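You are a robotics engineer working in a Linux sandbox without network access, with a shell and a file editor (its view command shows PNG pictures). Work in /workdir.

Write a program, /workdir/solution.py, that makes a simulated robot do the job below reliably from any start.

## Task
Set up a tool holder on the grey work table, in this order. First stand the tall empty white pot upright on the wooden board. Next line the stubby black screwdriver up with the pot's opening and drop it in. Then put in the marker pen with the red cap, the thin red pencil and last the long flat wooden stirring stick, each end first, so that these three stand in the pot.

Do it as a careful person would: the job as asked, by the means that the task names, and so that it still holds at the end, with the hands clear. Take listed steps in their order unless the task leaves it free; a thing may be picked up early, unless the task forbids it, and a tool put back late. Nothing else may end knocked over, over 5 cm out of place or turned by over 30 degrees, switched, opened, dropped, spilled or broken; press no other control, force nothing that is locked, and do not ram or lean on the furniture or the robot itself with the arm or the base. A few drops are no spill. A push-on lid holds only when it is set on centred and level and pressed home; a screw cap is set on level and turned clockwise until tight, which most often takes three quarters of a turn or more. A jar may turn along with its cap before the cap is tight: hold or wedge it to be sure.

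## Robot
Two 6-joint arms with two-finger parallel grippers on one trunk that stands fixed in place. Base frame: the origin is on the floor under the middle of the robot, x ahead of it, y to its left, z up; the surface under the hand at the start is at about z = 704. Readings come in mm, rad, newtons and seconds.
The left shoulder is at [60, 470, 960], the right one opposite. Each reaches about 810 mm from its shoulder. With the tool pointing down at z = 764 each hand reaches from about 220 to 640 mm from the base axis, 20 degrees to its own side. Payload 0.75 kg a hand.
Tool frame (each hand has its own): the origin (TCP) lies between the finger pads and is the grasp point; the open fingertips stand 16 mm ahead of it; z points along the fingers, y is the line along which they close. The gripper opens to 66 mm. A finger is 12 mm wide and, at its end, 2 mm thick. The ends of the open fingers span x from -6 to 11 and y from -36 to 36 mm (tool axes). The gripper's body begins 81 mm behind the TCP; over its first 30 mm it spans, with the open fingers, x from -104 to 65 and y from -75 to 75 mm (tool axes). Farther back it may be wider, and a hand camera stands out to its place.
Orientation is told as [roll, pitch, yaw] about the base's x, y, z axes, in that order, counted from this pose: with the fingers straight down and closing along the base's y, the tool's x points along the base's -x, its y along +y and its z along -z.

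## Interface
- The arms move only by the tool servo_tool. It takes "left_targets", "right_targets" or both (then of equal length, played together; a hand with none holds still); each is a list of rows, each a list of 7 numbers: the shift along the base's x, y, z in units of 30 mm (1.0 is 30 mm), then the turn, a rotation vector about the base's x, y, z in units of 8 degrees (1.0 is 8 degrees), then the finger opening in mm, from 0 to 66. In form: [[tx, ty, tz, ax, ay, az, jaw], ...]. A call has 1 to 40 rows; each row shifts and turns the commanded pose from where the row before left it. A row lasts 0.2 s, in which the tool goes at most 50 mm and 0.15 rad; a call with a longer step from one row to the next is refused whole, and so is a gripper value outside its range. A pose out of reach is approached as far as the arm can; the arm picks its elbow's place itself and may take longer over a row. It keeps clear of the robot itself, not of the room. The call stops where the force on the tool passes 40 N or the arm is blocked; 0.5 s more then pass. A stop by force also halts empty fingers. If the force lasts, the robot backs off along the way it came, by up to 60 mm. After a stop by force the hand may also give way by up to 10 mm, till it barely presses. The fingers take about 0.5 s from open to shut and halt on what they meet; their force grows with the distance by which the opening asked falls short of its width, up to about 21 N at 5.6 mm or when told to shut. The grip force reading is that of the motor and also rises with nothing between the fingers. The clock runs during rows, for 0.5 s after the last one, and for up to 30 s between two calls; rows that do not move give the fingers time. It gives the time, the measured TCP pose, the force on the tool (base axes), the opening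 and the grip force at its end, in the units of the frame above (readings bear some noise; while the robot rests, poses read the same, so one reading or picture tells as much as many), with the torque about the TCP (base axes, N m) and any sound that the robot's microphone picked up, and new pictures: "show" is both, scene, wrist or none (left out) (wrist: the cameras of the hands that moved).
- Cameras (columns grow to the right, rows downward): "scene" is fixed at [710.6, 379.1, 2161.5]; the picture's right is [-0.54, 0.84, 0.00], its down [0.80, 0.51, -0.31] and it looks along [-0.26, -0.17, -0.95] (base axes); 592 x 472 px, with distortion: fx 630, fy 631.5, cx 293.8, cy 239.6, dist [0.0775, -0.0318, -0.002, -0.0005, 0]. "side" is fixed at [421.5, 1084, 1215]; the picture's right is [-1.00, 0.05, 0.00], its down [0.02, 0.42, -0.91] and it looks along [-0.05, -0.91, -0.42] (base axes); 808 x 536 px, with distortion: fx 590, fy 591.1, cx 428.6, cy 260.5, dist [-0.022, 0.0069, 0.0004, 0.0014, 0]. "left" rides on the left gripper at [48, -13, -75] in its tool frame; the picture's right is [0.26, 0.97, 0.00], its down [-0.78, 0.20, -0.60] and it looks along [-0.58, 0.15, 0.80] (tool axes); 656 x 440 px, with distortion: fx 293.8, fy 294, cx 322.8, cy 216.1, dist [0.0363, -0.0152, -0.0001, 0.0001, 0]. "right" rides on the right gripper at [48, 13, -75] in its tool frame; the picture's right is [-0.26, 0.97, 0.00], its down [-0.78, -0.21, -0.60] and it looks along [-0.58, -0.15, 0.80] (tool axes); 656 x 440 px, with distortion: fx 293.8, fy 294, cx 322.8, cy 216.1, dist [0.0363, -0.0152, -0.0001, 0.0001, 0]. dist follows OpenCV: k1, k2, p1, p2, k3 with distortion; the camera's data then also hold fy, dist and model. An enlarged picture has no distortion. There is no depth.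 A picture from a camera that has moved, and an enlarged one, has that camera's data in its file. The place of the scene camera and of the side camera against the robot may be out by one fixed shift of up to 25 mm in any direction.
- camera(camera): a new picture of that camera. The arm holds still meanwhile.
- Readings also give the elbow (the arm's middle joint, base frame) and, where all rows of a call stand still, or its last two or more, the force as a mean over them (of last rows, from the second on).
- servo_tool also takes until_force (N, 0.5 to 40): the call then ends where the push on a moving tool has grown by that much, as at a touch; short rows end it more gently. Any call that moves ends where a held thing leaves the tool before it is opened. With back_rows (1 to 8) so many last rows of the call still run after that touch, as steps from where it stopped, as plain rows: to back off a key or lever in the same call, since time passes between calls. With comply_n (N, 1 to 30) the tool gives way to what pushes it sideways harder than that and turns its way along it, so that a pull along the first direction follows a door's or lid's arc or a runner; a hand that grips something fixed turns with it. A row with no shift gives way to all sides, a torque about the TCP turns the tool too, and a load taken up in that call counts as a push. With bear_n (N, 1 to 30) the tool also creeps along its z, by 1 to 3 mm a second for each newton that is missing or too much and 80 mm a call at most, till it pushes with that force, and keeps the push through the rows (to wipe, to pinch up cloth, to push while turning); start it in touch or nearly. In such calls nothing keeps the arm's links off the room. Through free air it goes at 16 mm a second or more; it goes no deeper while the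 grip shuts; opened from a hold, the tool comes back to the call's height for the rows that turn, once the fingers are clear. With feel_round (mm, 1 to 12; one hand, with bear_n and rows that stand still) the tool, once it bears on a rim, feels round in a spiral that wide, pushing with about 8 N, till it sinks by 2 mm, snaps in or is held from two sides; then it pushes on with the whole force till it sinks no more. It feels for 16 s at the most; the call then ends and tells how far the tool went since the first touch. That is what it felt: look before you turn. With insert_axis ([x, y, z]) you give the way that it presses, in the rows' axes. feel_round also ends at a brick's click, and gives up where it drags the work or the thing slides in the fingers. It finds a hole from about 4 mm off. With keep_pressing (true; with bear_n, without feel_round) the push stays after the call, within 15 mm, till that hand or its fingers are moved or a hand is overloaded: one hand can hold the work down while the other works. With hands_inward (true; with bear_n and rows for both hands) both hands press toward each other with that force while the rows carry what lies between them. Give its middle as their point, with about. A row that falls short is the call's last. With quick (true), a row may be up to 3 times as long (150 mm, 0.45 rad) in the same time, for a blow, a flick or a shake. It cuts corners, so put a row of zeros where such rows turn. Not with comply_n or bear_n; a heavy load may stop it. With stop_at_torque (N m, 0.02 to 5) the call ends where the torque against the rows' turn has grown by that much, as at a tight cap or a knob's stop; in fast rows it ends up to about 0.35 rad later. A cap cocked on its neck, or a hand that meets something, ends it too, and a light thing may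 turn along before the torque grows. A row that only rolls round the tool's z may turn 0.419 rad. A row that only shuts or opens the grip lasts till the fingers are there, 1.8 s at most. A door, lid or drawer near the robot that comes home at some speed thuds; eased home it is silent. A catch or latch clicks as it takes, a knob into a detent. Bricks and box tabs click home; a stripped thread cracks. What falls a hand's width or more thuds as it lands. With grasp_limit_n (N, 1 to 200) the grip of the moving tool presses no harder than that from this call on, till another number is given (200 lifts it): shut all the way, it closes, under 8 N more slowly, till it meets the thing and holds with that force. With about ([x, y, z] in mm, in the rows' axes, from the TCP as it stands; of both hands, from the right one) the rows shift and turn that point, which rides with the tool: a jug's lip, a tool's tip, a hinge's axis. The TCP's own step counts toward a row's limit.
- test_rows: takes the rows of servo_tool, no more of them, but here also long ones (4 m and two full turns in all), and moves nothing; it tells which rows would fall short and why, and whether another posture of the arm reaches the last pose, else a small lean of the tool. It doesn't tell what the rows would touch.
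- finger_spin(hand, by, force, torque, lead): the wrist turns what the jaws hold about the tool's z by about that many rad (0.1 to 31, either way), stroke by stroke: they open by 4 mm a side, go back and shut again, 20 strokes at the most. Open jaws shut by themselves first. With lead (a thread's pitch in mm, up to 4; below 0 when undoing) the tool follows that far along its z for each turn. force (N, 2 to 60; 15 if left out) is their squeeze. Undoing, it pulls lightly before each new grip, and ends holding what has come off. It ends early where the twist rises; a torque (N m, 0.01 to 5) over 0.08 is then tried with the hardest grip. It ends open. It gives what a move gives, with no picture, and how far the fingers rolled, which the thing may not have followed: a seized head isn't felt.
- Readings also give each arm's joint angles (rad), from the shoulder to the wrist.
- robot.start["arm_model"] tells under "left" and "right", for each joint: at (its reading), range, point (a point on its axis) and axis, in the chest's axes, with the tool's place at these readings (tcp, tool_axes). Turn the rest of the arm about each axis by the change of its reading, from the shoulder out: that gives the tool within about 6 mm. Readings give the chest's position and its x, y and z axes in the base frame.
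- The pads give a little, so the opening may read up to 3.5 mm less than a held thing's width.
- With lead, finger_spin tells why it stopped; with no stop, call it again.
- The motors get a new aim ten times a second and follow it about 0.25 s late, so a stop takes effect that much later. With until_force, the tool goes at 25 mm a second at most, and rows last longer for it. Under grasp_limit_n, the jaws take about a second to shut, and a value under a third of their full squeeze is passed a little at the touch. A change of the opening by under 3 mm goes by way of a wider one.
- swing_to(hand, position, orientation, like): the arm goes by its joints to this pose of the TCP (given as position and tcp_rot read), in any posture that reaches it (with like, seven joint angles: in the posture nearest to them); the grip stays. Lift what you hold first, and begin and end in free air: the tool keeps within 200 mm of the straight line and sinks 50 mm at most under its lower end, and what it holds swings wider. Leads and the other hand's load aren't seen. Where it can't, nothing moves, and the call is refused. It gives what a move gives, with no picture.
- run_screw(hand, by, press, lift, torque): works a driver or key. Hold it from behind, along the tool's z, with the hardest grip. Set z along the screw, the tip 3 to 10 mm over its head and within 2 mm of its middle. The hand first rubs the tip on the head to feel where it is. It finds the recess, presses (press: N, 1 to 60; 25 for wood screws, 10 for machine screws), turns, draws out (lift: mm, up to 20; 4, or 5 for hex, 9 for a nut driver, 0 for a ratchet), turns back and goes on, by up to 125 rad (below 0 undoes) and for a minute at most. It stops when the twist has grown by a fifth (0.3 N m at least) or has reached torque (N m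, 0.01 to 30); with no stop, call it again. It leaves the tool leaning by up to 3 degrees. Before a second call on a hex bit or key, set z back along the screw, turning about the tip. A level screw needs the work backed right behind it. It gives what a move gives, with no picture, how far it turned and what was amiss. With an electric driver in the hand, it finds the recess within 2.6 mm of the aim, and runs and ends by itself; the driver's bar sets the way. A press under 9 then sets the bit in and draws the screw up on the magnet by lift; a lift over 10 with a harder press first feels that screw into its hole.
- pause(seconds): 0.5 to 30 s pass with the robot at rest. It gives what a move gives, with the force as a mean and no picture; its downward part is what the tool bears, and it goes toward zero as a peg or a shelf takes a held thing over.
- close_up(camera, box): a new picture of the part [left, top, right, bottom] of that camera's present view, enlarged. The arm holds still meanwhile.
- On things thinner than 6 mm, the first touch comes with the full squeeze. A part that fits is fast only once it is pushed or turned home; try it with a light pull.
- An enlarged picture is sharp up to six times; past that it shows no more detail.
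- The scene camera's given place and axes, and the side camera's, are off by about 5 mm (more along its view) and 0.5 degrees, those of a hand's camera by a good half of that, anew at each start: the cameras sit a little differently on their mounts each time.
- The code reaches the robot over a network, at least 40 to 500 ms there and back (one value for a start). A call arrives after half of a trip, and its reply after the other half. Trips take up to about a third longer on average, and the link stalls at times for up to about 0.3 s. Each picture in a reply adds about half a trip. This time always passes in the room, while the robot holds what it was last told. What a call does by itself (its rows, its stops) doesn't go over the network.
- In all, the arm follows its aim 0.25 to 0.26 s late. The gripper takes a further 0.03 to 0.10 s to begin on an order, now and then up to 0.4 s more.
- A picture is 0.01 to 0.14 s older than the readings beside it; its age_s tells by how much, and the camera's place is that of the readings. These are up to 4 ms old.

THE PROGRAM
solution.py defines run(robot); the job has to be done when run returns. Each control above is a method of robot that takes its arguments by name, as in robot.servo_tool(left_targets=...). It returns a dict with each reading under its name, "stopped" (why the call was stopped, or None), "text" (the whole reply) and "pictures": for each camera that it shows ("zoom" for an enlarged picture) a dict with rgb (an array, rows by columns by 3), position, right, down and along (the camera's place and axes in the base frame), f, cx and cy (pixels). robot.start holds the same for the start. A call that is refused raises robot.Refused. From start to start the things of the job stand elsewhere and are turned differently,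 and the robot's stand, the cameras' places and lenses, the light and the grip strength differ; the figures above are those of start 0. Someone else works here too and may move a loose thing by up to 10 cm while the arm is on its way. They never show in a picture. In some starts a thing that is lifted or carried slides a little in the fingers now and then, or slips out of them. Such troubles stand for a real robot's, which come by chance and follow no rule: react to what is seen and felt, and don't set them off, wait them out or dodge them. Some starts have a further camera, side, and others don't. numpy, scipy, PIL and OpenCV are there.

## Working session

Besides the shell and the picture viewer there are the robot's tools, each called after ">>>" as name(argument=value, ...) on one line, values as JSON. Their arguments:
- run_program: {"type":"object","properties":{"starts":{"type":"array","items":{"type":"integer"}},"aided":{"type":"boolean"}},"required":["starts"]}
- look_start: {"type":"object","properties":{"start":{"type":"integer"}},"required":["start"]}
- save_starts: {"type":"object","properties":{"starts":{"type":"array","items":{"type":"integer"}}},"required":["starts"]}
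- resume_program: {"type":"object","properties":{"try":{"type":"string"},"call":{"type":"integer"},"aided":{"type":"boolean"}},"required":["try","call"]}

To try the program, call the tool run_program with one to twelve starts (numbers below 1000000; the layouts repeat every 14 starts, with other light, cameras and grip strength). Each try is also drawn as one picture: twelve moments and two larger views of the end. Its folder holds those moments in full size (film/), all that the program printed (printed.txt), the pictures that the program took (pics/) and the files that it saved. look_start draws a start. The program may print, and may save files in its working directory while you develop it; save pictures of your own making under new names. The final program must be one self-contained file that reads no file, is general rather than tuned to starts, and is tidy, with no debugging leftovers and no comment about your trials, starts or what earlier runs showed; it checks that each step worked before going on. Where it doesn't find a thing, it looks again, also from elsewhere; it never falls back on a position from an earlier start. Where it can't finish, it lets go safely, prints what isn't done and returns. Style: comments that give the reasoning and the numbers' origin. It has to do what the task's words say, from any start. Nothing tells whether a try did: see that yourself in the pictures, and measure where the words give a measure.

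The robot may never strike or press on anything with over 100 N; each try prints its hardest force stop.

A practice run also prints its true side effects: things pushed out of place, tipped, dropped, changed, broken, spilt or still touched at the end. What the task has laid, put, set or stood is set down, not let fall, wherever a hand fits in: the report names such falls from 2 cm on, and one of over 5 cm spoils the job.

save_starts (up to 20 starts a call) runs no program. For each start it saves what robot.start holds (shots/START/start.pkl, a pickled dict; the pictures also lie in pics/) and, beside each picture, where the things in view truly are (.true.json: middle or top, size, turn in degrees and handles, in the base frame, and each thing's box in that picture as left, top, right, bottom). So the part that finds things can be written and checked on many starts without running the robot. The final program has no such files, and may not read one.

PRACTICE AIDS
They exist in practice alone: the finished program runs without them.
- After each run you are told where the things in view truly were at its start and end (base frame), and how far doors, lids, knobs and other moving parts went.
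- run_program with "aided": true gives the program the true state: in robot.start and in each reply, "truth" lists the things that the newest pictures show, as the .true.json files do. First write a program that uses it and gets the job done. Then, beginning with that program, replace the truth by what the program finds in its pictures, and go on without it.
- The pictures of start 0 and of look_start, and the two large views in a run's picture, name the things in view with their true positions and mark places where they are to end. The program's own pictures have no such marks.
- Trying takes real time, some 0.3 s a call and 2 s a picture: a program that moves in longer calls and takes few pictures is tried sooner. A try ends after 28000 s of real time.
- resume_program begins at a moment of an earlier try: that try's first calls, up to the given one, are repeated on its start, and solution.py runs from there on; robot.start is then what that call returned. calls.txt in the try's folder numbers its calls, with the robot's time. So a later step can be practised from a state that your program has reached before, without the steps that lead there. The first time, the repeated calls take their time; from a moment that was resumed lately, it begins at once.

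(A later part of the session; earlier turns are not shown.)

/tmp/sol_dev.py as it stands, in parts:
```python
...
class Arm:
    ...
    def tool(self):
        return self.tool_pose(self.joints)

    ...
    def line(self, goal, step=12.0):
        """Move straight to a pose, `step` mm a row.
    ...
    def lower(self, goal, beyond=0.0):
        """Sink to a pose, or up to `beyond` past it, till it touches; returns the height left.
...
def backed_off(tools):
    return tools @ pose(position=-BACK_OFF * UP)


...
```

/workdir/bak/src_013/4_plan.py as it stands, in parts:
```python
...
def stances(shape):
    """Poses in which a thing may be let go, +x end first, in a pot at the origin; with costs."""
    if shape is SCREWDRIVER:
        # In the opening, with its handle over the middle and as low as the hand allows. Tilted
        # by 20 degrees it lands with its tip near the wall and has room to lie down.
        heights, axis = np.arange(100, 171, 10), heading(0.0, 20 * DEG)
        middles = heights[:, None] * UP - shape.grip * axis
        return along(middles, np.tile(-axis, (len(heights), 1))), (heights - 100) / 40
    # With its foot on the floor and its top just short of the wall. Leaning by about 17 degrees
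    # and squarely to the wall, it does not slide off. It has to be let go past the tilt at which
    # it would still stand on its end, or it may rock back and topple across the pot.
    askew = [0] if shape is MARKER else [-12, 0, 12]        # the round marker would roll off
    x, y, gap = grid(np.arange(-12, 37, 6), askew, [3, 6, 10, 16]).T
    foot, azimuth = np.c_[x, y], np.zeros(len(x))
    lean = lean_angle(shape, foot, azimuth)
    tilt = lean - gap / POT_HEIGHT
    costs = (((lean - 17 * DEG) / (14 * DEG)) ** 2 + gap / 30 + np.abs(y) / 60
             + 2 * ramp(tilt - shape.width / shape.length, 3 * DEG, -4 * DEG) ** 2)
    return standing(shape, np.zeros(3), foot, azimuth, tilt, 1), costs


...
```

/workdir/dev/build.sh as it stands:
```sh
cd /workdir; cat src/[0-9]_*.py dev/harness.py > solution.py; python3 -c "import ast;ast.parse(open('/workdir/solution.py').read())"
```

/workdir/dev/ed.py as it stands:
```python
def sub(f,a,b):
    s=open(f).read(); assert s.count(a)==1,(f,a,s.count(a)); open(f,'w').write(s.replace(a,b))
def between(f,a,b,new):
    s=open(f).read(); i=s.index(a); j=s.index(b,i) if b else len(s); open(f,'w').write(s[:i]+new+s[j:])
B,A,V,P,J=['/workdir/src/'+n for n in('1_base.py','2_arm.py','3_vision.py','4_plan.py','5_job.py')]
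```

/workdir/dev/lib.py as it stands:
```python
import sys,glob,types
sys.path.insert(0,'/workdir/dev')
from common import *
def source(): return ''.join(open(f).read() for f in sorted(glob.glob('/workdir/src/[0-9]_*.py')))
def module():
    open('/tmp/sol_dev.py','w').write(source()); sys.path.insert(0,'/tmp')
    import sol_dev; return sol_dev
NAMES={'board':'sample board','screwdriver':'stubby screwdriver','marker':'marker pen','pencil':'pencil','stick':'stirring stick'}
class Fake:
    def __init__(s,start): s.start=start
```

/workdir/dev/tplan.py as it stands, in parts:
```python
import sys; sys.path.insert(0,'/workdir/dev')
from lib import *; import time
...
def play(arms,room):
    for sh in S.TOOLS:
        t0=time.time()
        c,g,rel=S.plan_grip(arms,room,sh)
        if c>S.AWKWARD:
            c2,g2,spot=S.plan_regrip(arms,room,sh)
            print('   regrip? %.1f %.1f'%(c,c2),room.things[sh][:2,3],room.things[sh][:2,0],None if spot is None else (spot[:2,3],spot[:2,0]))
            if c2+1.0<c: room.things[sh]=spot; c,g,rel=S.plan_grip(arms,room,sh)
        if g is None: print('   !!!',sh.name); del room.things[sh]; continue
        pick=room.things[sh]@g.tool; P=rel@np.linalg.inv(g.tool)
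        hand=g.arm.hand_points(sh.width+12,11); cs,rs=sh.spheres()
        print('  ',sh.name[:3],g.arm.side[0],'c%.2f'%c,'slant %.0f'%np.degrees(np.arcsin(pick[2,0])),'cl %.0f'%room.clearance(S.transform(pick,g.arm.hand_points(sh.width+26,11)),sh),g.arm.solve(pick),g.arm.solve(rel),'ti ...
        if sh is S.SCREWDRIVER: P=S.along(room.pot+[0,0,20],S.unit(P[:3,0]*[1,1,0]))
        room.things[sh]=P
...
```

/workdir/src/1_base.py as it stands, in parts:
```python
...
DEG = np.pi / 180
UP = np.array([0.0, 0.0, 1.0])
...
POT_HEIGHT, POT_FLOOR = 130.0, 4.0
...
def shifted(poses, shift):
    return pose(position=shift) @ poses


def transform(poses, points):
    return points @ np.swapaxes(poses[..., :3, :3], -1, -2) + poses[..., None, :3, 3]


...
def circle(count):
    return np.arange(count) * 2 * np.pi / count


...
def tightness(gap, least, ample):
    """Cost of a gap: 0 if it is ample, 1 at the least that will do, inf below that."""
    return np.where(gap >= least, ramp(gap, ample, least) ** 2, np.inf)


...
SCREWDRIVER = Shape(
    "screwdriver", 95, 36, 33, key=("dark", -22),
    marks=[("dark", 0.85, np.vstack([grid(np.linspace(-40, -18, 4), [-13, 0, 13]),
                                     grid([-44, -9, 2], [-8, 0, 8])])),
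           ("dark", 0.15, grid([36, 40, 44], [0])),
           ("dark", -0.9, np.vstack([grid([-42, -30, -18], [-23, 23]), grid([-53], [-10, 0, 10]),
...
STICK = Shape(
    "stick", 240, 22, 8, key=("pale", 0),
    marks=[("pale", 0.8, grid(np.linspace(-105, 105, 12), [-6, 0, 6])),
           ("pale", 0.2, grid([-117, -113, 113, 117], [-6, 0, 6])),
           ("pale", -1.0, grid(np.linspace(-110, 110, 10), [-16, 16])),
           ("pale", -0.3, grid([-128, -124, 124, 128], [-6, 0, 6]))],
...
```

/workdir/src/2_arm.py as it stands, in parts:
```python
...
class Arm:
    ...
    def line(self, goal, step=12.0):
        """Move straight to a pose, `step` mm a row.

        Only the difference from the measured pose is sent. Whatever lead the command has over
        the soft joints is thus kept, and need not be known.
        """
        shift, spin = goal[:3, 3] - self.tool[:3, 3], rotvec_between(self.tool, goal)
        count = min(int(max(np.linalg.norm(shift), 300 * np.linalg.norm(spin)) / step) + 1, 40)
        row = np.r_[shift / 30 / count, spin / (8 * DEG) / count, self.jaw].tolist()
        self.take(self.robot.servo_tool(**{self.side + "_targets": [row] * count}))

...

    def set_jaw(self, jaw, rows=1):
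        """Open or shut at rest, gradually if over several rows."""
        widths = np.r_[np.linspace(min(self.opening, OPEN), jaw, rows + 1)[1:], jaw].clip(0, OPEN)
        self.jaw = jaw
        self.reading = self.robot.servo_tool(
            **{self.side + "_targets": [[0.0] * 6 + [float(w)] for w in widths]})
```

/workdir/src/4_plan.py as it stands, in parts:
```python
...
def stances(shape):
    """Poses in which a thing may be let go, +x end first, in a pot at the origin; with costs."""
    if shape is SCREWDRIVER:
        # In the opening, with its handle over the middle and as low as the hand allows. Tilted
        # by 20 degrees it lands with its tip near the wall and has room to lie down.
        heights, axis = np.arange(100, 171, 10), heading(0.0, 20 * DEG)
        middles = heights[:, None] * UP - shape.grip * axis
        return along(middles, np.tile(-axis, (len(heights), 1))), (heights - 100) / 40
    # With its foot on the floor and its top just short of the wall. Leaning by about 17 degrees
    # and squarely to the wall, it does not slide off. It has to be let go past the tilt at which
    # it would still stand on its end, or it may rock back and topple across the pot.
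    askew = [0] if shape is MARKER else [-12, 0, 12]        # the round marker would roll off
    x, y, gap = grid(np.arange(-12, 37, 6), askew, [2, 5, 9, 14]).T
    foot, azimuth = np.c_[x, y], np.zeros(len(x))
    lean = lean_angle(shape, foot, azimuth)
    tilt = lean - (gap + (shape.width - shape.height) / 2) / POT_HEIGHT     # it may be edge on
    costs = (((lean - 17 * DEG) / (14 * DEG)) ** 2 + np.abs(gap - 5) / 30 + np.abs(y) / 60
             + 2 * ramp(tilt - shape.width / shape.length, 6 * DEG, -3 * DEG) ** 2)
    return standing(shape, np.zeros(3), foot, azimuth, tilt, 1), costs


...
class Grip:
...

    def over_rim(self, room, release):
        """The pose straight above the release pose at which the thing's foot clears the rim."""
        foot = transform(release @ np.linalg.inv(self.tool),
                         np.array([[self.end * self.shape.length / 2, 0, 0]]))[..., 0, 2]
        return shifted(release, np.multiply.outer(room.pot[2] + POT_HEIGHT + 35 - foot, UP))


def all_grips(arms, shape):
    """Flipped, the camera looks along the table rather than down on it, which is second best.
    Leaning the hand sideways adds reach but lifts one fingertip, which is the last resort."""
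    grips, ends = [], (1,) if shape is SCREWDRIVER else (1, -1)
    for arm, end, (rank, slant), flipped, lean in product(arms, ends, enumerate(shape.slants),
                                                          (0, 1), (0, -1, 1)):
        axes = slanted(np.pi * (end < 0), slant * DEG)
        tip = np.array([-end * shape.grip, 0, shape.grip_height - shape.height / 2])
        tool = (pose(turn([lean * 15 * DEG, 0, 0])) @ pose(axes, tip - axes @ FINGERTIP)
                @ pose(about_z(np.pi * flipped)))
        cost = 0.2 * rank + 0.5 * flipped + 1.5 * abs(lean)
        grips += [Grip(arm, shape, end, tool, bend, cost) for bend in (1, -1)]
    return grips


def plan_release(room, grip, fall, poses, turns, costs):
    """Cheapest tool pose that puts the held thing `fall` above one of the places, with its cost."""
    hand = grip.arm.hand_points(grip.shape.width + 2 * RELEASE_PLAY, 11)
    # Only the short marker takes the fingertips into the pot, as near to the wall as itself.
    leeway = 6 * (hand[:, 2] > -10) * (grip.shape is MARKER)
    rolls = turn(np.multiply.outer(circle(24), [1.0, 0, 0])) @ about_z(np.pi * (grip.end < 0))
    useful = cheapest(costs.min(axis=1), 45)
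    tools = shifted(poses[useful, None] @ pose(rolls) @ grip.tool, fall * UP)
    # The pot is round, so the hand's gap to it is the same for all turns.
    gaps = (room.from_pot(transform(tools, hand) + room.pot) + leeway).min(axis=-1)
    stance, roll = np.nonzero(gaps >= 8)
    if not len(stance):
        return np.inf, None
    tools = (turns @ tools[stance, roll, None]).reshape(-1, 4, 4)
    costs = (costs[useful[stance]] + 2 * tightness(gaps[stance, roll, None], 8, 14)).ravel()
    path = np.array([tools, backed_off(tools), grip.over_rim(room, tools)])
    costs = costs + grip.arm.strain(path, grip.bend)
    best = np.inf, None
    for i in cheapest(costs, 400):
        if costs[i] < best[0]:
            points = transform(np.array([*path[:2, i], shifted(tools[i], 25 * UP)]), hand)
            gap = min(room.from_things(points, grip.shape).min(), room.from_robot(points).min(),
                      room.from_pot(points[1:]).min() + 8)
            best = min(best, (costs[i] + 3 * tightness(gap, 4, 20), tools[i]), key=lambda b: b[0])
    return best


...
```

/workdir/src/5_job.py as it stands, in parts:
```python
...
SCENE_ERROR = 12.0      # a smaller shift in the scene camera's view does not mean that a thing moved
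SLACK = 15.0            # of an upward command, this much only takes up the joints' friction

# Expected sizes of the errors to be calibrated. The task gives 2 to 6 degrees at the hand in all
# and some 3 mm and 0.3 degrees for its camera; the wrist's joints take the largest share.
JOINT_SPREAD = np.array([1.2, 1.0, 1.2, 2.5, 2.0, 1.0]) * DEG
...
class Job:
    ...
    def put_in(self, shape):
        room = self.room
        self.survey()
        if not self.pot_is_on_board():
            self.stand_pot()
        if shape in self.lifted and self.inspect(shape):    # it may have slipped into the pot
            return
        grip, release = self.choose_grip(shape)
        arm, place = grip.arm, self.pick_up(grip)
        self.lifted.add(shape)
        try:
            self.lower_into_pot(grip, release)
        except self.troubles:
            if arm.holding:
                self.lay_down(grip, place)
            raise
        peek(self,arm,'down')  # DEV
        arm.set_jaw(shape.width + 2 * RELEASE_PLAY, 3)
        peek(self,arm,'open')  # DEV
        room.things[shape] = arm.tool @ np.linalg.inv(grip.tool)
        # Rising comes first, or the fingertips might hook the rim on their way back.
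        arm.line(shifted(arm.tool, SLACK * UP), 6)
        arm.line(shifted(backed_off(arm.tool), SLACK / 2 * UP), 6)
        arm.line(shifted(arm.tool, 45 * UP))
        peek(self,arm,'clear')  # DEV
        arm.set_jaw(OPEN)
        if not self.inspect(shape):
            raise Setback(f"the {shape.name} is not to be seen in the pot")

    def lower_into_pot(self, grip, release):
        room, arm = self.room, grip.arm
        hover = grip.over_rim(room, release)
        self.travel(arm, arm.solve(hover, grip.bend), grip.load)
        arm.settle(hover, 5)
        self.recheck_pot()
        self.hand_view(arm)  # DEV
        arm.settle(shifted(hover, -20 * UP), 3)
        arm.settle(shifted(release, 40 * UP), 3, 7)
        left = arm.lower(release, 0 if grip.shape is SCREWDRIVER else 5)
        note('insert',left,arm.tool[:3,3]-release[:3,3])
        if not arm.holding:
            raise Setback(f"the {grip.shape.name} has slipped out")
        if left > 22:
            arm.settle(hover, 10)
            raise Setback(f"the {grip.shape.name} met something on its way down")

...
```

```bash
cd /workdir; cp -r src bak/src_014; cat > /tmp/e.py <<'EOF'
import sys; sys.path.insert(0,'/workdir/dev')
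from ed import *
sub(A,'''    def set_jaw(self''','''    def rise(self, height):
        """Go straight up by at least this much. Some 20 mm of command only take up friction."""
        start = self.tool
        for _ in range(6):
            risen = self.tool[2, 3] - start[2, 3]
            if risen < height:
                self.line(shifted(start, (risen + 12) * UP), 6.5)

    def set_jaw(self''')
between(J,"        arm.line(shifted(arm.tool, SLACK * UP), 6)","        arm.line(shifted(arm.tool, 45 * UP))",'''        arm.rise(5)
        arm.line(shifted(backed_off(arm.tool), 5 * UP), 6)
''')
between(J,"SLACK = 15.0","\n# Expected sizes","")
sub(P,"    tilt = lean - (gap + (shape.width - shape.height) / 2) / POT_HEIGHT     # it may be edge on\n","    tilt = lean - gap / POT_HEIGHT\n")
sub(P,"askew, [2, 5, 9, 14]","askew, [3, 6, 9, 14]")
sub(P,"np.abs(gap - 5) / 30","np.abs(gap - 6) / 30")
sub(P,"shape.width / shape.length, 6 * DEG, -3 * DEG)","shape.height / shape.length, 8 * DEG, -3 * DEG)")
sub(P,'''    costs = (costs[useful[stance]] + 2 * tightness(gaps[stance, roll, None], 8, 14)).ravel()
''','''    # With its edge to the rim, the flat stick would twist round and fall across the pot.
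    edge_on = 5 * np.sin(circle(24)) ** 2 * (grip.shape is STICK)
    costs = (costs[useful[stance]] + (2 * tightness(gaps, 8, 14) + edge_on)[stance, roll, None]).ravel()
''')
sub(J,'''        left = arm.lower(release, 0 if grip.shape is SCREWDRIVER else 5)
''','''        to_floor = grip.foot_height(release) < room.pot[2] + POT_FLOOR + 5
        left = arm.lower(release, 5 if to_floor else 0)
''')
between(P,"    def over_rim(self","\n\ndef all_grips",'''    def foot_height(self, tool):
        foot = np.array([[self.end * self.shape.length / 2, 0, 0]])
        return transform(tool @ np.linalg.inv(self.tool), foot)[..., 0, 2]

    def over_rim(self, room, release):
        """The pose straight above the release pose at which the thing's foot clears the rim."""
        rise = room.pot[2] + POT_HEIGHT + 35 - self.foot_height(release)
        return shifted(release, np.multiply.outer(rise, UP))
''')
EOF
python3 /tmp/e.py;  sh dev/build.sh; sed -i "s/'z %.0f'%(P/'roll %.0f'%np.degrees(np.arcsin(abs(P[2,1])\/np.hypot(P[2,1],P[2,2]))),'z %.0f'%(P/" dev/tplan.py; (python3 dev/tplan.py 0 1 2 3 4 5 6 > /tmp/a.txt & python3 dev/tplan.py 7 8 9 10 11 12 13 > /tmp/b.txt; wait); cat /tmp/a.txt /tmp/b.txt | grep -v "scr \|pot \|regrip" | sed 's/\[[^]]*\] \[[^]]*\] tilt/tilt/; s/\[[^]]*\] \[[^]]*\] off/off/' | cut -c1-90
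```

```text
   mar r c2.33 slant -31 cl 20 tilt 12 az 30 roll 0 z 78 gap 5 foot 6 1.3s
   pen r c0.86 slant 30 cl 55 tilt 7 az 105 roll 15 z 90 gap 14 foot 12 9.4s
   sti l c0.99 slant 30 cl 70 tilt 10 az -75 roll 0 z 123 gap 19 foot 16 1.1s
   mar r c0.85 slant 38 cl 30 tilt 10 az 90 roll 0 z 72 gap 7 foot 7 6.6s
   pen r c1.78 slant 45 cl 107 tilt 9 az 15 roll 30 z 90 gap 12 foot 12 1.0s
   sti l c0.22 slant 22 cl 206 tilt 9 az -165 roll 0 z 123 gap 41 foot 16 0.8s
   mar r c2.47 slant -38 cl 26 tilt 6 az 45 roll 0 z 72 gap 11 foot 10 1.7s
   pen r c1.21 slant 22 cl 100 tilt 9 az -75 roll 75 z 96 gap 13 foot 21 1.1s
   sti l c0.59 slant 22 cl 249 tilt 8 az 90 roll 0 z 123 gap 44 foot 12 0.8s
   mar r c1.34 slant 38 cl 36 tilt 10 az 30 roll 0 z 72 gap 7 foot 7 0.9s
   pen r c0.53 slant 30 cl 19 tilt 9 az 105 roll 0 z 90 gap 14 foot 12 0.8s
   sti l c0.46 slant 30 cl 205 tilt 9 az -75 roll 0 z 123 gap 17 foot 16 1.0s
   mar r c2.28 slant -45 cl 25 tilt 10 az 90 roll 0 z 72 gap 7 foot 7 0.8s
   pen r c0.54 slant 30 cl 258 tilt 9 az 15 roll 0 z 90 gap 14 foot 12 1.0s
   sti l c0.58 slant 22 cl 280 tilt 9 az 180 roll 0 z 123 gap 29 foot 13 0.7s
   mar l c1.83 slant -38 cl 13 tilt 10 az 30 roll 0 z 72 gap 7 foot 7 1.1s
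   pen r c1.23 slant 30 cl 45 tilt 11 az -105 roll 0 z 95 gap 14 foot 14 1.5s
   sti l c0.19 slant 22 cl 253 tilt 8 az 75 roll 0 z 123 gap 44 foot 12 0.7s
   mar r c0.93 slant 38 cl 79 tilt 10 az 150 roll 0 z 72 gap 7 foot 7 6.3s
   pen r c1.36 slant -30 cl 18 tilt 11 az 15 roll 0 z 89 gap 13 foot 15 0.7s
   sti l c1.29 slant 30 cl 78 tilt 8 az 90 roll 0 z 123 gap 46 foot 7 1.4s
   mar l c1.83 slant -38 cl 12 tilt 10 az -165 roll 0 z 72 gap 7 foot 7 0.7s
   pen r c1.12 slant 22 cl 196 tilt 11 az 105 roll 15 z 95 gap 14 foot 15 1.6s
   sti l c0.19 slant 22 cl 210 tilt 8 az 60 roll 0 z 123 gap 37 foot 12 0.9s
   mar r c5.28 slant 45 cl 9 tilt 8 az -165 roll 0 z 89 gap 5 foot 13 8.7s
   pen r c2.03 slant 38 cl 52 tilt 9 az -105 roll 0 z 96 gap 16 foot 12 3.3s
   sti l c1.00 slant 13 cl 166 tilt 9 az 90 roll 0 z 123 gap 42 foot 13 0.8s
   mar r c0.89 slant 38 cl 76 tilt 10 az 15 roll 0 z 72 gap 7 foot 7 5.3s
   pen r c0.49 slant 30 cl 24 tilt 9 az 90 roll 0 z 90 gap 14 foot 12 0.9s
   sti l c0.48 slant 22 cl 227 tilt 11 az -75 roll 0 z 123 gap 29 foot 12 0.8s
   mar r c1.57 slant 38 cl 18 tilt 10 az -60 roll 0 z 72 gap 7 foot 7 0.9s
   pen r c0.71 slant 30 cl 28 tilt 11 az 90 roll 0 z 89 gap 13 foot 13 0.8s
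   sti l c1.94 slant 22 cl 170 tilt 8 az 60 roll 15 z 123 gap 17 foot 14 5.2s
   mar r c0.96 slant 38 cl 77 tilt 10 az 90 roll 0 z 72 gap 7 foot 7 0.7s
   pen r c0.58 slant 30 cl 235 tilt 9 az 15 roll 0 z 90 gap 14 foot 12 0.8s
   sti l c0.80 slant 30 cl 84 tilt 9 az 180 roll 0 z 123 gap 41 foot 13 1.0s
   mar r c0.84 slant 38 cl 22 tilt 10 az 15 roll 0 z 72 gap 7 foot 7 4.3s
   pen r c0.48 slant 30 cl 78 tilt 9 az 90 roll 0 z 90 gap 14 foot 12 0.7s
   sti l c1.32 slant 13 cl 114 tilt 8 az -75 roll 0 z 123 gap 19 foot 18 2.4s
   mar r c1.05 slant 38 cl 12 tilt 10 az 30 roll 0 z 72 gap 7 foot 7 0.7s
   pen r c0.83 slant 30 cl 157 tilt 11 az -75 roll 60 z 95 gap 13 foot 15 1.0s
   sti l c0.48 slant 22 cl 301 tilt 8 az -120 roll 0 z 123 gap 24 foot 12 0.7s
```

>>> run_program(starts=[29,30,31,32,33,34,35,36,37,41], aided=true)

```text
start 29: the program ran to its end; ended at 355 s after 306 calls; force stops 0; side effects: none; picture: runs/015_start29/film.png
truly, at the start (base frame, mm): mixing pot middle [471.0, 279.0, 769.0], turned -174.0 degrees; sample board middle [389.0, 36.0, 710.0], turned 98.0 degrees; stubby screwdriver middle [377.0, -335.0, 720.0], turned 61.0 degrees; marker pen middle [430.0, -120.0, 713.0], turned 0.0 degrees; pencil middle [512.0, -280.0, 708.0], turned -144.0 degrees; stirring stick middle [519.0, 475.0, 708.0], turned 123.0 degrees
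truly, at the end (base frame, mm): mixing pot middle [397.0, 36.0, 781.0], turned -171.0 degrees; sample board middle [390.0, 38.0, 710.0], turned 98.0 degrees; stubby screwdriver middle [397.0, 30.0, 737.0], turned 134.0 degrees; marker pen middle [376.0, -98.0, 713.0], turned 6.0 degrees; pencil middle [512.0, -280.0, 708.0], turned -144.0 degrees; stirring stick middle [519.0, 475.0, 708.0], turned 123.0 degrees; lifter lever middle [409.0, -700.0, 766.0], turned to 48.0 degrees (shut 48.0, open 0.0); suction lifter middle [430.0, -700.0, 760.0], turned -90.0 degrees
truly, parts that move: lifter lever turns from 48 (shut) to 0 (open) degrees: 48 at the start, 48 to 48 on the way, 48 at the end
Setback while putting in the marker: stopped (right hand): the held thing left the tool; the commanded pose is now the measured one
Setback while putting in the marker: the fingers did not get down beside the marker
Setback while putting in the marker: the fingers did not get down beside the marker
Setback while putting in the marker: the fingers did not get down beside the marker
Setback while putting in the marker: the fingers did not get down beside the marker
Not done: putting in the marker; putting in the pencil; putting in the stick

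start 30: the program ran to its end; ended at 441 s after 363 calls; force stops 0; side effects: none; picture: runs/015_start30/film.png
truly, at the start (base frame, mm): mixing pot middle [365.0, 486.0, 769.0], turned 38.0 degrees; sample board middle [381.0, 100.0, 710.0], turned 66.0 degrees; stubby screwdriver middle [510.0, -226.0, 720.0], turned -4.0 degrees; marker pen middle [402.0, -93.0, 713.0], turned -14.0 degrees; pencil middle [307.0, -185.0, 708.0], turned 24.0 degrees; stirring stick middle [393.0, 610.0, 708.0], turned 2.0 degrees
truly, at the end (base frame, mm): mixing pot middle [383.0, 109.0, 781.0], turned 39.0 degrees; sample board middle [381.0, 100.0, 710.0], turned 66.0 degrees; stubby screwdriver middle [384.0, 108.0, 734.0], turned -111.0 degrees; marker pen middle [350.0, 89.0, 787.0], turned 33.0 degrees; pencil middle [410.0, 64.0, 805.0], turned -50.0 degrees; stirring stick middle [441.0, 108.0, 840.0], turned 23.0 degrees; lifter lever middle [359.0, -600.0, 766.0], turned to 48.0 degrees (shut 48.0, open 0.0); suction lifter middle [380.0, -600.0, 760.0], turned -90.0 degrees
truly, parts that move: lifter lever turns from 48 (shut) to 0 (open) degrees: 48 at the start, 48 to 48 on the way, 48 at the end

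start 31: the program ran to its end; ended at 660 s after 440 calls; force stops 0; side effects: none; picture: runs/015_start31/film.png
truly, at the start (base frame, mm): mixing pot middle [403.0, 213.0, 769.0], turned -82.0 degrees; sample board middle [415.0, -41.0, 710.0], turned 16.0 degrees; stubby screwdriver middle [451.0, -349.0, 720.0], turned -22.0 degrees; marker pen middle [585.0, -186.0, 713.0], turned 77.0 degrees; pencil middle [427.0, -245.0, 708.0], turned 144.0 degrees; stirring stick middle [438.0, 470.0, 708.0], turned -101.0 degrees
truly, at the end (base frame, mm): mixing pot middle [337.0, -25.0, 781.0], turned -58.0 degrees; sample board middle [415.0, -41.0, 710.0], turned 16.0 degrees; stubby screwdriver middle [331.0, -25.0, 734.0], turned 127.0 degrees; marker pen middle [567.0, -181.0, 713.0], turned 66.0 degrees; pencil middle [427.0, -245.0, 708.0], turned 144.0 degrees; stirring stick middle [438.0, 470.0, 708.0], turned -101.0 degrees; lifter lever middle [408.0, -650.0, 766.0], turned to 48.0 degrees (shut 48.0, open 0.0); suction lifter middle [430.0, -650.0, 760.0], turned -90.0 degrees
truly, parts that move: lifter lever turns from 48 (shut) to 0 (open) degrees: 48 at the start, 48 to 48 on the way, 48 at the end
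Setback while putting in the marker: stopped in row 1 (right hand): the held thing left the tool; the commanded pose is now the measured one
Setback while putting in the marker: the pot is not where it was
Setback while putting in the marker: the pot is not where it was
Setback while putting in the marker: the pot is not where it was
Setback while putting in the marker: the pot is not where it was
Not done: putting in the marker; putting in the pencil; putting in the stick

start 32: the program ran to its end; ended at 385 s after 352 calls; force stops 0; side effects: none; picture: runs/015_start32/film.png
truly, at the start (base frame, mm): mixing pot middle [333.0, 179.0, 769.0], turned -178.0 degrees; sample board middle [381.0, -52.0, 710.0], turned 147.0 degrees; stubby screwdriver middle [312.0, -480.0, 720.0], turned -143.0 degrees; marker pen middle [509.0, -245.0, 713.0], turned 21.0 degrees; pencil middle [476.0, -419.0, 708.0], turned -69.0 degrees; stirring stick middle [439.0, 316.0, 708.0], turned -164.0 degrees
truly, at the end (base frame, mm): mixing pot middle [370.0, -46.0, 781.0], turned -176.0 degrees; sample board middle [381.0, -52.0, 710.0], turned 147.0 degrees; stubby screwdriver middle [366.0, -43.0, 736.0], turned -19.0 degrees; marker pen middle [407.0, -26.0, 787.0], turned -150.0 degrees; pencil middle [394.0, -90.0, 804.0], turned 123.0 degrees; stirring stick middle [348.0, -96.0, 834.0], turned -112.0 degrees
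Setback while putting in the screwdriver: stopped (right hand): the held thing left the tool; the commanded pose is now the measured one

start 33: the program ran to its end; ended at 444 s after 334 calls; force stops 0; side effects: none; picture: runs/015_start33/film.png
truly, at the start (base frame, mm): mixing pot middle [431.0, 372.0, 769.0], turned 57.0 degrees; sample board middle [465.0, 92.0, 710.0], turned -28.0 degrees; stubby screwdriver middle [465.0, -342.0, 720.0], turned -4.0 degrees; marker pen middle [380.0, -97.0, 713.0], turned 156.0 degrees; pencil middle [446.0, -285.0, 708.0], turned 175.0 degrees; stirring stick middle [397.0, 521.0, 708.0], turned 6.0 degrees
truly, at the end (base frame, mm): mixing pot middle [479.0, 85.0, 781.0], turned 54.0 degrees; sample board middle [465.0, 92.0, 710.0], turned -28.0 degrees; stubby screwdriver middle [481.0, 79.0, 729.0], turned 143.0 degrees; marker pen middle [509.0, 112.0, 788.0], turned 49.0 degrees; pencil middle [435.0, 59.0, 804.0], turned -156.0 degrees; stirring stick middle [470.0, 141.0, 838.0], turned 92.0 degrees; lifter lever middle [408.0, -700.0, 766.0], turned to 48.0 degrees (shut 48.0, open 0.0); suction lifter middle [430.0, -700.0, 760.0], turned -90.0 degrees
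truly, parts that move: lifter lever turns from 48 (shut) to 0 (open) degrees: 48 at the start, 48 to 48 on the way, 48 at the end

start 34: the program ran to its end; ended at 519 s after 382 calls; force stops 0; side effects: none; picture: runs/015_start34/film.png
truly, at the start (base frame, mm): mixing pot middle [486.0, 91.0, 769.0], turned 78.0 degrees; sample board middle [407.0, -137.0, 710.0], turned 2.0 degrees; stubby screwdriver middle [476.0, -505.0, 720.0], turned -134.0 degrees; marker pen middle [555.0, -293.0, 713.0], turned 162.0 degrees; pencil middle [361.0, -325.0, 708.0], turned -144.0 degrees; stirring stick middle [482.0, 283.0, 708.0], turned 10.0 degrees
truly, at the end (base frame, mm): mixing pot middle [409.0, -130.0, 781.0], turned 78.0 degrees; sample board middle [407.0, -137.0, 710.0], turned 2.0 degrees; stubby screwdriver middle [409.0, -125.0, 734.0], turned 23.0 degrees; marker pen middle [437.0, -158.0, 787.0], turned -27.0 degrees; pencil middle [397.0, -80.0, 804.0], turned -76.0 degrees; stirring stick middle [465.0, -137.0, 839.0], turned 155.0 degrees; lifter lever middle [408.0, -650.0, 766.0], turned to 48.0 degrees (shut 48.0, open 0.0); suction lifter middle [430.0, -650.0, 760.0], turned -90.0 degrees
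truly, parts that move: lifter lever turns from 48 (shut) to 0 (open) degrees: 48 at the start, 48 to 48 on the way, 48 at the end
Setback while putting in the pencil: the pencil is not where it was

start 35: the program ran to its end; ended at 369 s after 319 calls; force stops 0; side effects: none; picture: runs/015_start35/film.png
truly, at the start (base frame, mm): mixing pot middle [418.0, 339.0, 769.0], turned 97.0 degrees; sample board middle [345.0, 134.0, 710.0], turned 170.0 degrees; stubby screwdriver middle [305.0, -129.0, 720.0], turned -103.0 degrees; marker pen middle [389.0, -24.0, 713.0], turned 171.0 degrees; pencil middle [474.0, -193.0, 708.0], turned -103.0 degrees; stirring stick middle [359.0, 495.0, 708.0], turned -11.0 degrees
truly, at the end (base frame, mm): mixing pot middle [344.0, 143.0, 781.0], turned 101.0 degrees; sample board middle [345.0, 134.0, 710.0], turned 170.0 degrees; stubby screwdriver middle [349.0, 145.0, 736.0], turned -134.0 degrees; marker pen middle [302.0, 145.0, 788.0], turned -176.0 degrees; pencil middle [357.0, 94.0, 805.0], turned -78.0 degrees; stirring stick middle [329.0, 114.0, 816.0], turned -100.0 degrees; lifter lever middle [358.0, -600.0, 766.0], turned to 48.0 degrees (shut 48.0, open 0.0); suction lifter middle [380.0, -600.0, 760.0], turned -90.0 degrees
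truly, parts that move: lifter lever turns from 48 (shut) to 0 (open) degrees: 48 at the start, 48 to 48 on the way, 48 at the end

start 36: the program ran to its end; ended at 373 s after 335 calls; force stops 0; side effects: none; picture: runs/015_start36/film.png
truly, at the start (base frame, mm): mixing pot middle [427.0, 238.0, 769.0], turned 2.0 degrees; sample board middle [550.0, 37.0, 710.0], turned -12.0 degrees; stubby screwdriver middle [390.0, -435.0, 720.0], turned 63.0 degrees; marker pen middle [458.0, -258.0, 713.0], turned 177.0 degrees; pencil middle [463.0, -198.0, 708.0], turned 5.0 degrees; stirring stick middle [550.0, 337.0, 708.0], turned -1.0 degrees
truly, at the end (base frame, mm): mixing pot middle [540.0, 47.0, 781.0], turned -10.0 degrees; sample board middle [550.0, 37.0, 710.0], turned -12.0 degrees; stubby screwdriver middle [534.0, 53.0, 734.0], turned -102.0 degrees; marker pen middle [496.0, 37.0, 788.0], turned -164.0 degrees; pencil middle [558.0, 1.0, 804.0], turned 112.0 degrees; stirring stick middle [594.0, 51.0, 834.0], turned -177.0 degrees; lifter lever middle [459.0, -700.0, 766.0], turned to 48.0 degrees (shut 48.0, open 0.0); suction lifter middle [480.0, -700.0, 760.0], turned -90.0 degrees
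truly, parts that move: lifter lever turns from 48 (shut) to 0 (open) degrees: 48 at the start, 48 to 48 on the way, 48 at the end

start 37: the program ran to its end; ended at 585 s after 373 calls; force stops 0; side effects: none; picture: runs/015_start37/film.png
truly, at the start (base frame, mm): mixing pot middle [460.0, 213.0, 769.0], turned -131.0 degrees; sample board middle [442.0, -13.0, 710.0], turned 4.0 degrees; stubby screwdriver middle [335.0, -377.0, 720.0], turned -41.0 degrees; marker pen middle [554.0, -194.0, 713.0], turned -61.0 degrees; pencil middle [365.0, -202.0, 708.0], turned -49.0 degrees; stirring stick middle [411.0, 364.0, 708.0], turned -8.0 degrees
truly, at the end (base frame, mm): mixing pot middle [441.0, -8.0, 781.0], turned -126.0 degrees; sample board middle [442.0, -13.0, 710.0], turned 4.0 degrees; stubby screwdriver middle [434.0, -11.0, 736.0], turned -28.0 degrees; marker pen middle [467.0, 16.0, 787.0], turned 52.0 degrees; pencil middle [428.0, 42.0, 804.0], turned -65.0 degrees; stirring stick middle [437.0, -63.0, 839.0], turned -104.0 degrees
truly, parts that move: lifter lever turns from 48 (shut) to 0 (open) degrees: 48 at the start, 48 to 48 on the way, 48 at the end

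start 41: the program ran to its end; ended at 435 s after 329 calls; force stops 0; side effects: none; picture: runs/015_start41/film.png
truly, at the start (base frame, mm): mixing pot middle [375.0, 244.0, 769.0], turned -174.0 degrees; sample board middle [400.0, 47.0, 710.0], turned 173.0 degrees; stubby screwdriver middle [352.0, -345.0, 720.0], turned -113.0 degrees; marker pen middle [355.0, -146.0, 713.0], turned -47.0 degrees; pencil middle [343.0, -235.0, 708.0], turned -8.0 degrees; stirring stick middle [458.0, 413.0, 708.0], turned 29.0 degrees
truly, at the end (base frame, mm): mixing pot middle [391.0, 56.0, 781.0], turned -169.0 degrees; sample board middle [400.0, 47.0, 710.0], turned 173.0 degrees; stubby screwdriver middle [388.0, 62.0, 736.0], turned -14.0 degrees; marker pen middle [418.0, 84.0, 787.0], turned -140.0 degrees; pencil middle [407.0, 9.0, 804.0], turned -68.0 degrees; stirring stick middle [349.0, 17.0, 838.0], turned -135.0 degrees; lifter lever middle [358.0, -600.0, 766.0], turned to 48.0 degrees (shut 48.0, open 0.0); suction lifter middle [380.0, -600.0, 760.0], turned -90.0 degrees
truly, parts that move: lifter lever turns from 48 (shut) to 0 (open) degrees: 48 at the start, 48 to 48 on the way, 48 at the end
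```

```bash
cd /workdir; for r in 29 31; do echo == $r; grep -v "^  #\|^survey [sp][cte][rin]\|^board check\|^STATE\|^calib\|^TRUE s\|in pot screw" runs/015_start$r/notes.txt | sed 's/  */ /g; s/array//g; s/\(\.[0-9][0-9]\)[0-9]*/\1/g' | cut -c1-150 | awk '/putting in the marker/{p=1} p' | head -42; done
```

```text
== 29
===== putting in the marker
survey pot 0.95 [397. 33. 716.]
survey marker 0.95 [ 429.25 -119.77 713. ]
close look marker 0.96 (([ 430.01, -121.81, 713. ]), ([ 1. , -0.05, 0. ]))
PLAN marker right cost 0.91 end 1 slant 38 lean -0 goal [406.38 68.02 788.01] [-0.05 -0.18 -0.98]
low look 0.74 [1.88 2.2 0. ] 0.06
touch -1.20 [-0.65 0.25 1.02]
width 15.6
HELD marker pen middle off (tool axes) [ 0.66 0.97 -0.81] tilt 1 expected 1 z [751.0, 770.0]
!!!!! putting in the marker: stopped (right hand): the held thing left the tool; the commanded pose is now the measured one
===== putting in the marker
survey pot 0.95 [397. 33. 716.]
survey marker 0.91 [374.82 -96.98 713. ]
TRUE mixing pot [396.0, 34.0, 781.0] yaw -171.0 tilt 0 [716.0, 846.0]
refind pot 0.96 [398. 33. 716.]
in pot marker 0.0 [459.43 23.44 787.5 ] [-0. -0. -1.]
TRUE mixing pot [396.0, 34.0, 781.0] yaw -171.0 tilt 0 [716.0, 846.0]
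refind pot 0.97 [398. 33. 716.]
in pot marker 0.02 [397.16 90.5 787.5 ] [-0. 0. 1.]
close look marker 0.62 (([375.43, -99.1 , 713. ]), ([1. , 0.05, 0. ]))
PLAN marker right cost 1.69 end 1 slant -38 lean -0 goal [407.38 68.02 788.01] [-0.05 -0.18 -0.98]
low look 0.69 [8.52 2.14 0. ] 0.04
touch 14.64 [ -9.15 -1.01 -11.44]
!!!!! putting in the marker: the fingers did not get down beside the marker
===== putting in the marker
survey pot 0.95 [397. 33. 716.]
survey marker 0.91 [374.79 -96.88 713. ]
TRUE mixing pot [396.0, 34.0, 781.0] yaw -171.0 tilt 0 [716.0, 846.0]
refind pot 0.95 [398. 34. 716.]
in pot marker 0.0 [458.85 22.14 787.5 ] [ 0. -0. 1.]
TRUE mixing pot [396.0, 34.0, 781.0] yaw -171.0 tilt 0 [716.0, 846.0]
refind pot 0.97 [398. 34. 716.]
in pot marker 0.02 [388.42 90.94 787.5 ] [0. 0. 1.]
close look marker 0.69 (([375.04, -99.4 , 713. ]), ([1. , 0.05, 0. ]))
PLAN marker right cost 1.72 end 1 slant -38 lean -0 goal [407.38 69.02 788.01] [-0.05 -0.18 -0.98]
low look 0.72 [7.47 3.29 0. ] 0.04
touch 14.18 [-11.12 1.48 -9.31]
!!!!! putting in the marker: the fingers did not get down beside the marker
===== putting in the marker
survey pot 0.95 [398. 34. 716.]
survey marker 0.91 [374.84 -96.97 713. ]
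TRUE mixing pot [396.0, 35.0, 781.0] yaw -171.0 tilt 0 [716.0, 846.0]
== 31
===== putting in the marker
survey pot 0.98 [417. -66. 716.]
survey marker 0.85 [ 584.03 -193.11 713. ]
close look marker 0.99 (([ 583.93, -191.64, 713. ]), ([0.25, 0.97, 0. ]))
PLAN marker right cost 0.96 end 1 slant 38 lean -0 goal [451.02 -56.62 788.01] [-0.18 -0.05 -0.98]
low look 0.73 [2.38 1.78 0. ] 0.00
touch 1.91 [ 0.47 0.08 -2.06]
width 15.4
!!!!! putting in the marker: stopped in row 1 (right hand): the held thing left the tool; the commanded pose is now the measured one
===== putting in the marker
survey pot 0.98 [417. -66. 716.]
survey marker 0.84 [ 566.67 -191.72 713. ]
close look marker 0.99 (([ 566.58, -189.83, 713. ]), ([0.23, 0.97, 0. ]))
PLAN marker right cost 0.88 end 1 slant 38 lean -0 goal [451.02 -56.62 788.01] [-0.18 -0.05 -0.98]
low look 0.77 [3.11 1.73 0. ] 0.00
touch 1.38 [ 1.27 1.2 -0.76]
width 15.9
HELD marker pen middle off (tool axes) [3.91 1.3 4.26] tilt 2 expected 0 z [758.0, 778.0]
HELD marker pen middle off (tool axes) [0.33 4.57 1.17] tilt 80 expected 79 z [877.0, 1013.0]
hover pot 0.69 0.10 0.88 [371. -65. 716.] [416. -66. 716.]
!!!!! putting in the marker: the pot is not where it was
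===== putting in the marker
survey pot 0.99 [371. -65. 716.]
survey marker 0.83 [ 566.85 -189.49 713. ]
TRUE mixing pot [370.0, -61.0, 781.0] yaw -85.0 tilt 0 [716.0, 846.0]
refind pot 0.89 [370. -63. 716.]
in pot marker 0.0 [419.94 -27.93 787.5 ] [-0. -0. -1.]
TRUE mixing pot [370.0, -61.0, 781.0] yaw -85.0 tilt 0 [716.0, 846.0]
refind pot 0.94 [370. -64. 716.]
in pot marker 0.0 [ 416.77 -110.14 787.5 ] [ 0. 0. -1.]
close look marker 0.99 (([ 566.15, -188.61, 713. ]), ([0.29, 0.96, 0. ]))
PLAN marker right cost 0.88 end 1 slant 38 lean -0 goal [405.02 -54.62 788.01] [-0.18 -0.05 -0.98]
low look 0.73 [2.66 0.69 0. ] 0.03
touch 0.68 [ 0.38 2.1 -0.57]
width 15.8
HELD marker pen middle off (tool axes) [4.56 0.98 4.27] tilt 1 expected 0 z [759.0, 778.0]
HELD marker pen middle off (tool axes) [0.11 3.88 3.88] tilt 83 expected 79 z [876.0, 1012.0]
hover pot 0.69 0.21 0.98 [351. -67. 716.] [370. -64. 716.]
!!!!! putting in the marker: the pot is not where it was
===== putting in the marker
survey pot 0.99 [351. -67. 716.]
survey marker 0.86 [ 566.41 -188.19 713. ]
```

```bash
cd /workdir; grep -n "" runs/015_start31/notes.txt | awk -F: '/width 15.9/{p=1} p' | head -22 | cut -d: -f2- | sed 's/  */ /g; s/servo_tool //' | cut -c1-150; echo; grep "" runs/015_start29/notes.txt | awk '/width 15.6/{p=1} p' | head -12 | sed 's/  */ /g; s/servo_tool //' | cut -c1-190;  grep "" runs/015_start29/notes.txt | awk '/cost 1.69/{p=1} p' | head -24 | sed 's/  */ /g; s/servo_tool //' | cut -c1-150
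```

```text
width 15.9
 #200 r 7 t301.4 [ 547. -243. 750.] [0.24 0.82 1.51 0.9 0.73 1.35] F [ 15. 4. -11.] P-9.0 w 15.9 
 #201 r 3 t303.0 [ 551. -241. 771.] [0.24 0.78 1.52 0.9 0.74 1.36] F [ 16. 4. -10.] P-7.8 w 15.9 
 #202 camera {'camera': 'right'}
HELD marker pen middle off (tool axes) [3.91 1.3 4.26] tilt 2 expected 0 z [758.0, 778.0]
 #203 swing_to r 0 t305.1 [ 570. -236. 850.] [0.24 0.63 1.52 0.9 0.74 1.35] F [ 4. 2. -8.] P-7.3 w 15.9 
 #204 swing_to r 0 t307.1 [ 503. -138. 921.] [0.61 0.46 1.45 0.15 0.79 1.16] F [18. 11. -2.] P-7.3 w 15.9 
 #205 swing_to r 0 t309.1 [ 442. -58. 1090.] [ 0.97 0.24 1.39 -0.61 0.84 0.97] F [11. 16. 3.] P-6.6 w 15.9 
 #206 swing_to r 0 t310.5 [ 450. -46. 1000.] [ 0.98 0.4 1.39 -0.61 0.83 0.96] F [ 1. -1. 4.] P3.7 w 15.9 
 #207 r 1 t311.6 [450. -46. 998.] [ 0.98 0.41 1.39 -0.61 0.84 0.96] F [ -6. -10. -2.] P1.8 w 15.9 
 #208 r 1 t312.8 [450. -46. 999.] [ 0.98 0.41 1.39 -0.62 0.84 0.97] F [ -7. -12. -3.] P2.5 w 15.9 
 #209 r 1 t314.1 [ 450. -43. 1003.] [ 0.98 0.41 1.38 -0.61 0.84 0.97] F [-6. -8. -2.] P1.6 w 15.9 
 #210 close_up {'camera': 'scene', 'box': [129, 47, 345, 264]}
HELD marker pen middle off (tool axes) [0.33 4.57 1.17] tilt 80 expected 79 z [877.0, 1013.0]
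hover pot 0.6944444 0.10834041 0.8884492 [371. -65. 716.] [416. -66. 716.]
 #211 swing_to r 0 t316.4 [ 441. -55. 1091.] [ 0.98 0.25 1.38 -0.61 0.84 0.97] F [ 9. 16. 3.] P-6.4 w 15.9 
 #212 swing_to r 0 t318.4 [ 502. -133. 947.] [0.62 0.42 1.45 0.14 0.8 1.16] F [2. 2. 6.] P4.6 w 15.9 
 #213 swing_to r 0 t320.5 [ 576. -233. 877.] [0.24 0.58 1.52 0.9 0.74 1.34] F [1. 0. 5.] P4.4 w 15.9 
 #214 swing_to r 0 t321.9 [ 549. -241. 768.] [0.24 0.78 1.52 0.91 0.73 1.34] F [-2. -0. 4.] P3.5 w 15.9 
 #215 r 3 t323.5 [ 547. -241. 736.] [0.24 0.85 1.52 0.96 0.7 1.28] F [-9. -3. 6.] P4.7 w 15.9 
 #216 r 1 t324.6 [ 552. -241. 737.] [0.24 0.86 1.5 0.96 0.7 1.27] F [-15. -3. 7.] P4.5 w 15.9 
 #217 r 2 t326.0 [ 552. -240. 730.] [0.24 0.87 1.5 0.99 0.69 1.24] F [-2. -0. 5.] P4.5 w 15.9 

width 15.6
 #170 r 8 t184.9 [ 370. -109. 767.] [ 1.09 0.63 1.88 -1.2 0.61 -1.13] F [ 7. 12. -11.] P-8.8 w 15.6 
 #171 camera {'camera': 'right'}
HELD marker pen middle off (tool axes) [ 0.66 0.97 -0.81] tilt 1 expected 1 z [751.0, 770.0]
 #172 swing_to r 0 t186.1 [381. -88. 843.] [ 1.09 0.47 1.89 -1.19 0.61 -1.13] F [ 6. 11. -6.] P-5.8 w 0.1 
 #173 swing_to r 0 t187.1 [384. -86. 847.] [ 1.08 0.47 1.87 -1.16 0.62 -1.11] F [4. 6. 1.] P0.5 w 0.1 stopped (right hand): the held thing left the tool; the commanded pose is now the measur
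!!!!! putting in the marker: stopped (right hand): the held thing left the tool; the commanded pose is now the measured one
 #174 r 4 t188.9 [381. -88. 844.] [ 1.09 0.47 1.88 -1.17 0.61 -1.12] F [3. 4. 0.] P-0.0 w 11.7 
 #175 r 8 t191.1 [380. -90. 918.] [ 1.08 0.32 1.81 -0.9 0.74 -1.46] F [ 0. -2. -9.] P-7.0 w 11.7 
 #176 r 2 t192.4 [380. -89. 920.] [ 1.09 0.32 1.81 -0.91 0.74 -1.46] F [ 2. 3. -7.] P-6.9 w 65.9 
===== putting in the marker
STATE 4 marker call 176
PLAN marker right cost 1.69 end 1 slant -38 lean -0 goal [407.38 68.02 788.01] [-0.05 -0.18 -0.98]
 #196 swing_to r 0 t218.3 [ 378. -117. 875.] [0.69 0.52 1.5 0.39 1.16 1.24] F [15. 13. -4.] P-8.3 w 65.9 
 #197 swing_to r 0 t220.0 [ 361. -147. 801.] [ 0.96 0.55 1.71 -0.39 0.92 1.66] F [3. 4. 5.] P4.9 w 65.9 
 #198 swing_to r 0 t221.7 [317. -93. 778.] [ 1.22 0.58 1.94 -1.17 0.67 2.08] F [4. 5. 5.] P4.6 w 65.9 
 #199 r 1 t222.4 [315. -92. 777.] [ 1.23 0.58 1.94 -1.19 0.66 2.09] F [2. 5. 4.] P3.7 w 65.9 
 #200 camera {'camera': 'right'}
low look 0.6990247070789337 [8.52 2.14 0. ] 0.04417303591992254
 #201 r 3 t223.8 [314. -92. 747.] [ 1.23 0.66 1.95 -1.31 0.61 2.2 ] F [0. 5. 5.] P4.9 w 46.0 
 #202 r 3 t224.9 [315. -94. 735.] [ 1.22 0.69 1.95 -1.36 0.6 2.25] F [-1. 2. 5.] P4.9 w 46.0 
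 #203 r 2 t225.9 [315. -93. 735.] [ 1.22 0.69 1.95 -1.37 0.59 2.27] F [ -5. -13. 17.] P12.7 w 45.6 
 #204 r 1 t226.7 [315. -94. 735.] [ 1.22 0.69 1.95 -1.35 0.6 2.25] F [ 0. -1. 2.] P1.9 w 46.7 
touch 14.647112154424462 [ -9.15 -1.01 -11.44]
!!!!! putting in the marker: the fingers did not get down beside the marker
 #205 r 4 t228.3 [316. -95. 735.] [ 1.22 0.69 1.95 -1.34 0.6 2.24] F [-1. 1. 4.] P3.2 w 58.7 
 #206 r 8 t230.4 [314. -98. 811.] [ 1.22 0.48 1.97 -1.06 0.67 1.89] F [ 4. 8. -9.] P-8.2 w 58.9 
 #207 r 2 t231.6 [314. -98. 812.] [ 1.22 0.47 1.97 -1.06 0.67 1.89] F [ 3. 5. -9.] P-8.0 w 65.9 
===== putting in the marker
STATE 5 marker call 207
 #208 swing_to r 0 t233.0 [ 427. -292. 915.] [ 0.72 0.19 1.96 -0.72 0.98 1.25] F [ -1. -2. -10.] P-8.8 w 65.9 
 #209 swing_to r 0 t234.3 [ 394. -467. 1014.] [ 0.22 -0.14 1.93 -0.38 1.28 0.61] F [ 0. 1. -8.] P-8.3 w 65.9 
 #210 swing_to r 0 t235.7 [ 287. -541. 1097.] [-0.28 -0.47 1.9 -0.03 1.59 -0.03] F [ 1. 0. -9.] P-10.3 w 65.9 
 #211 camera {'camera': 'scene'}
survey pot 0.9552547 [397. 33. 716.]
board check 0.2623179703950882 [0.77] [435.1 44.6 710. ]
```

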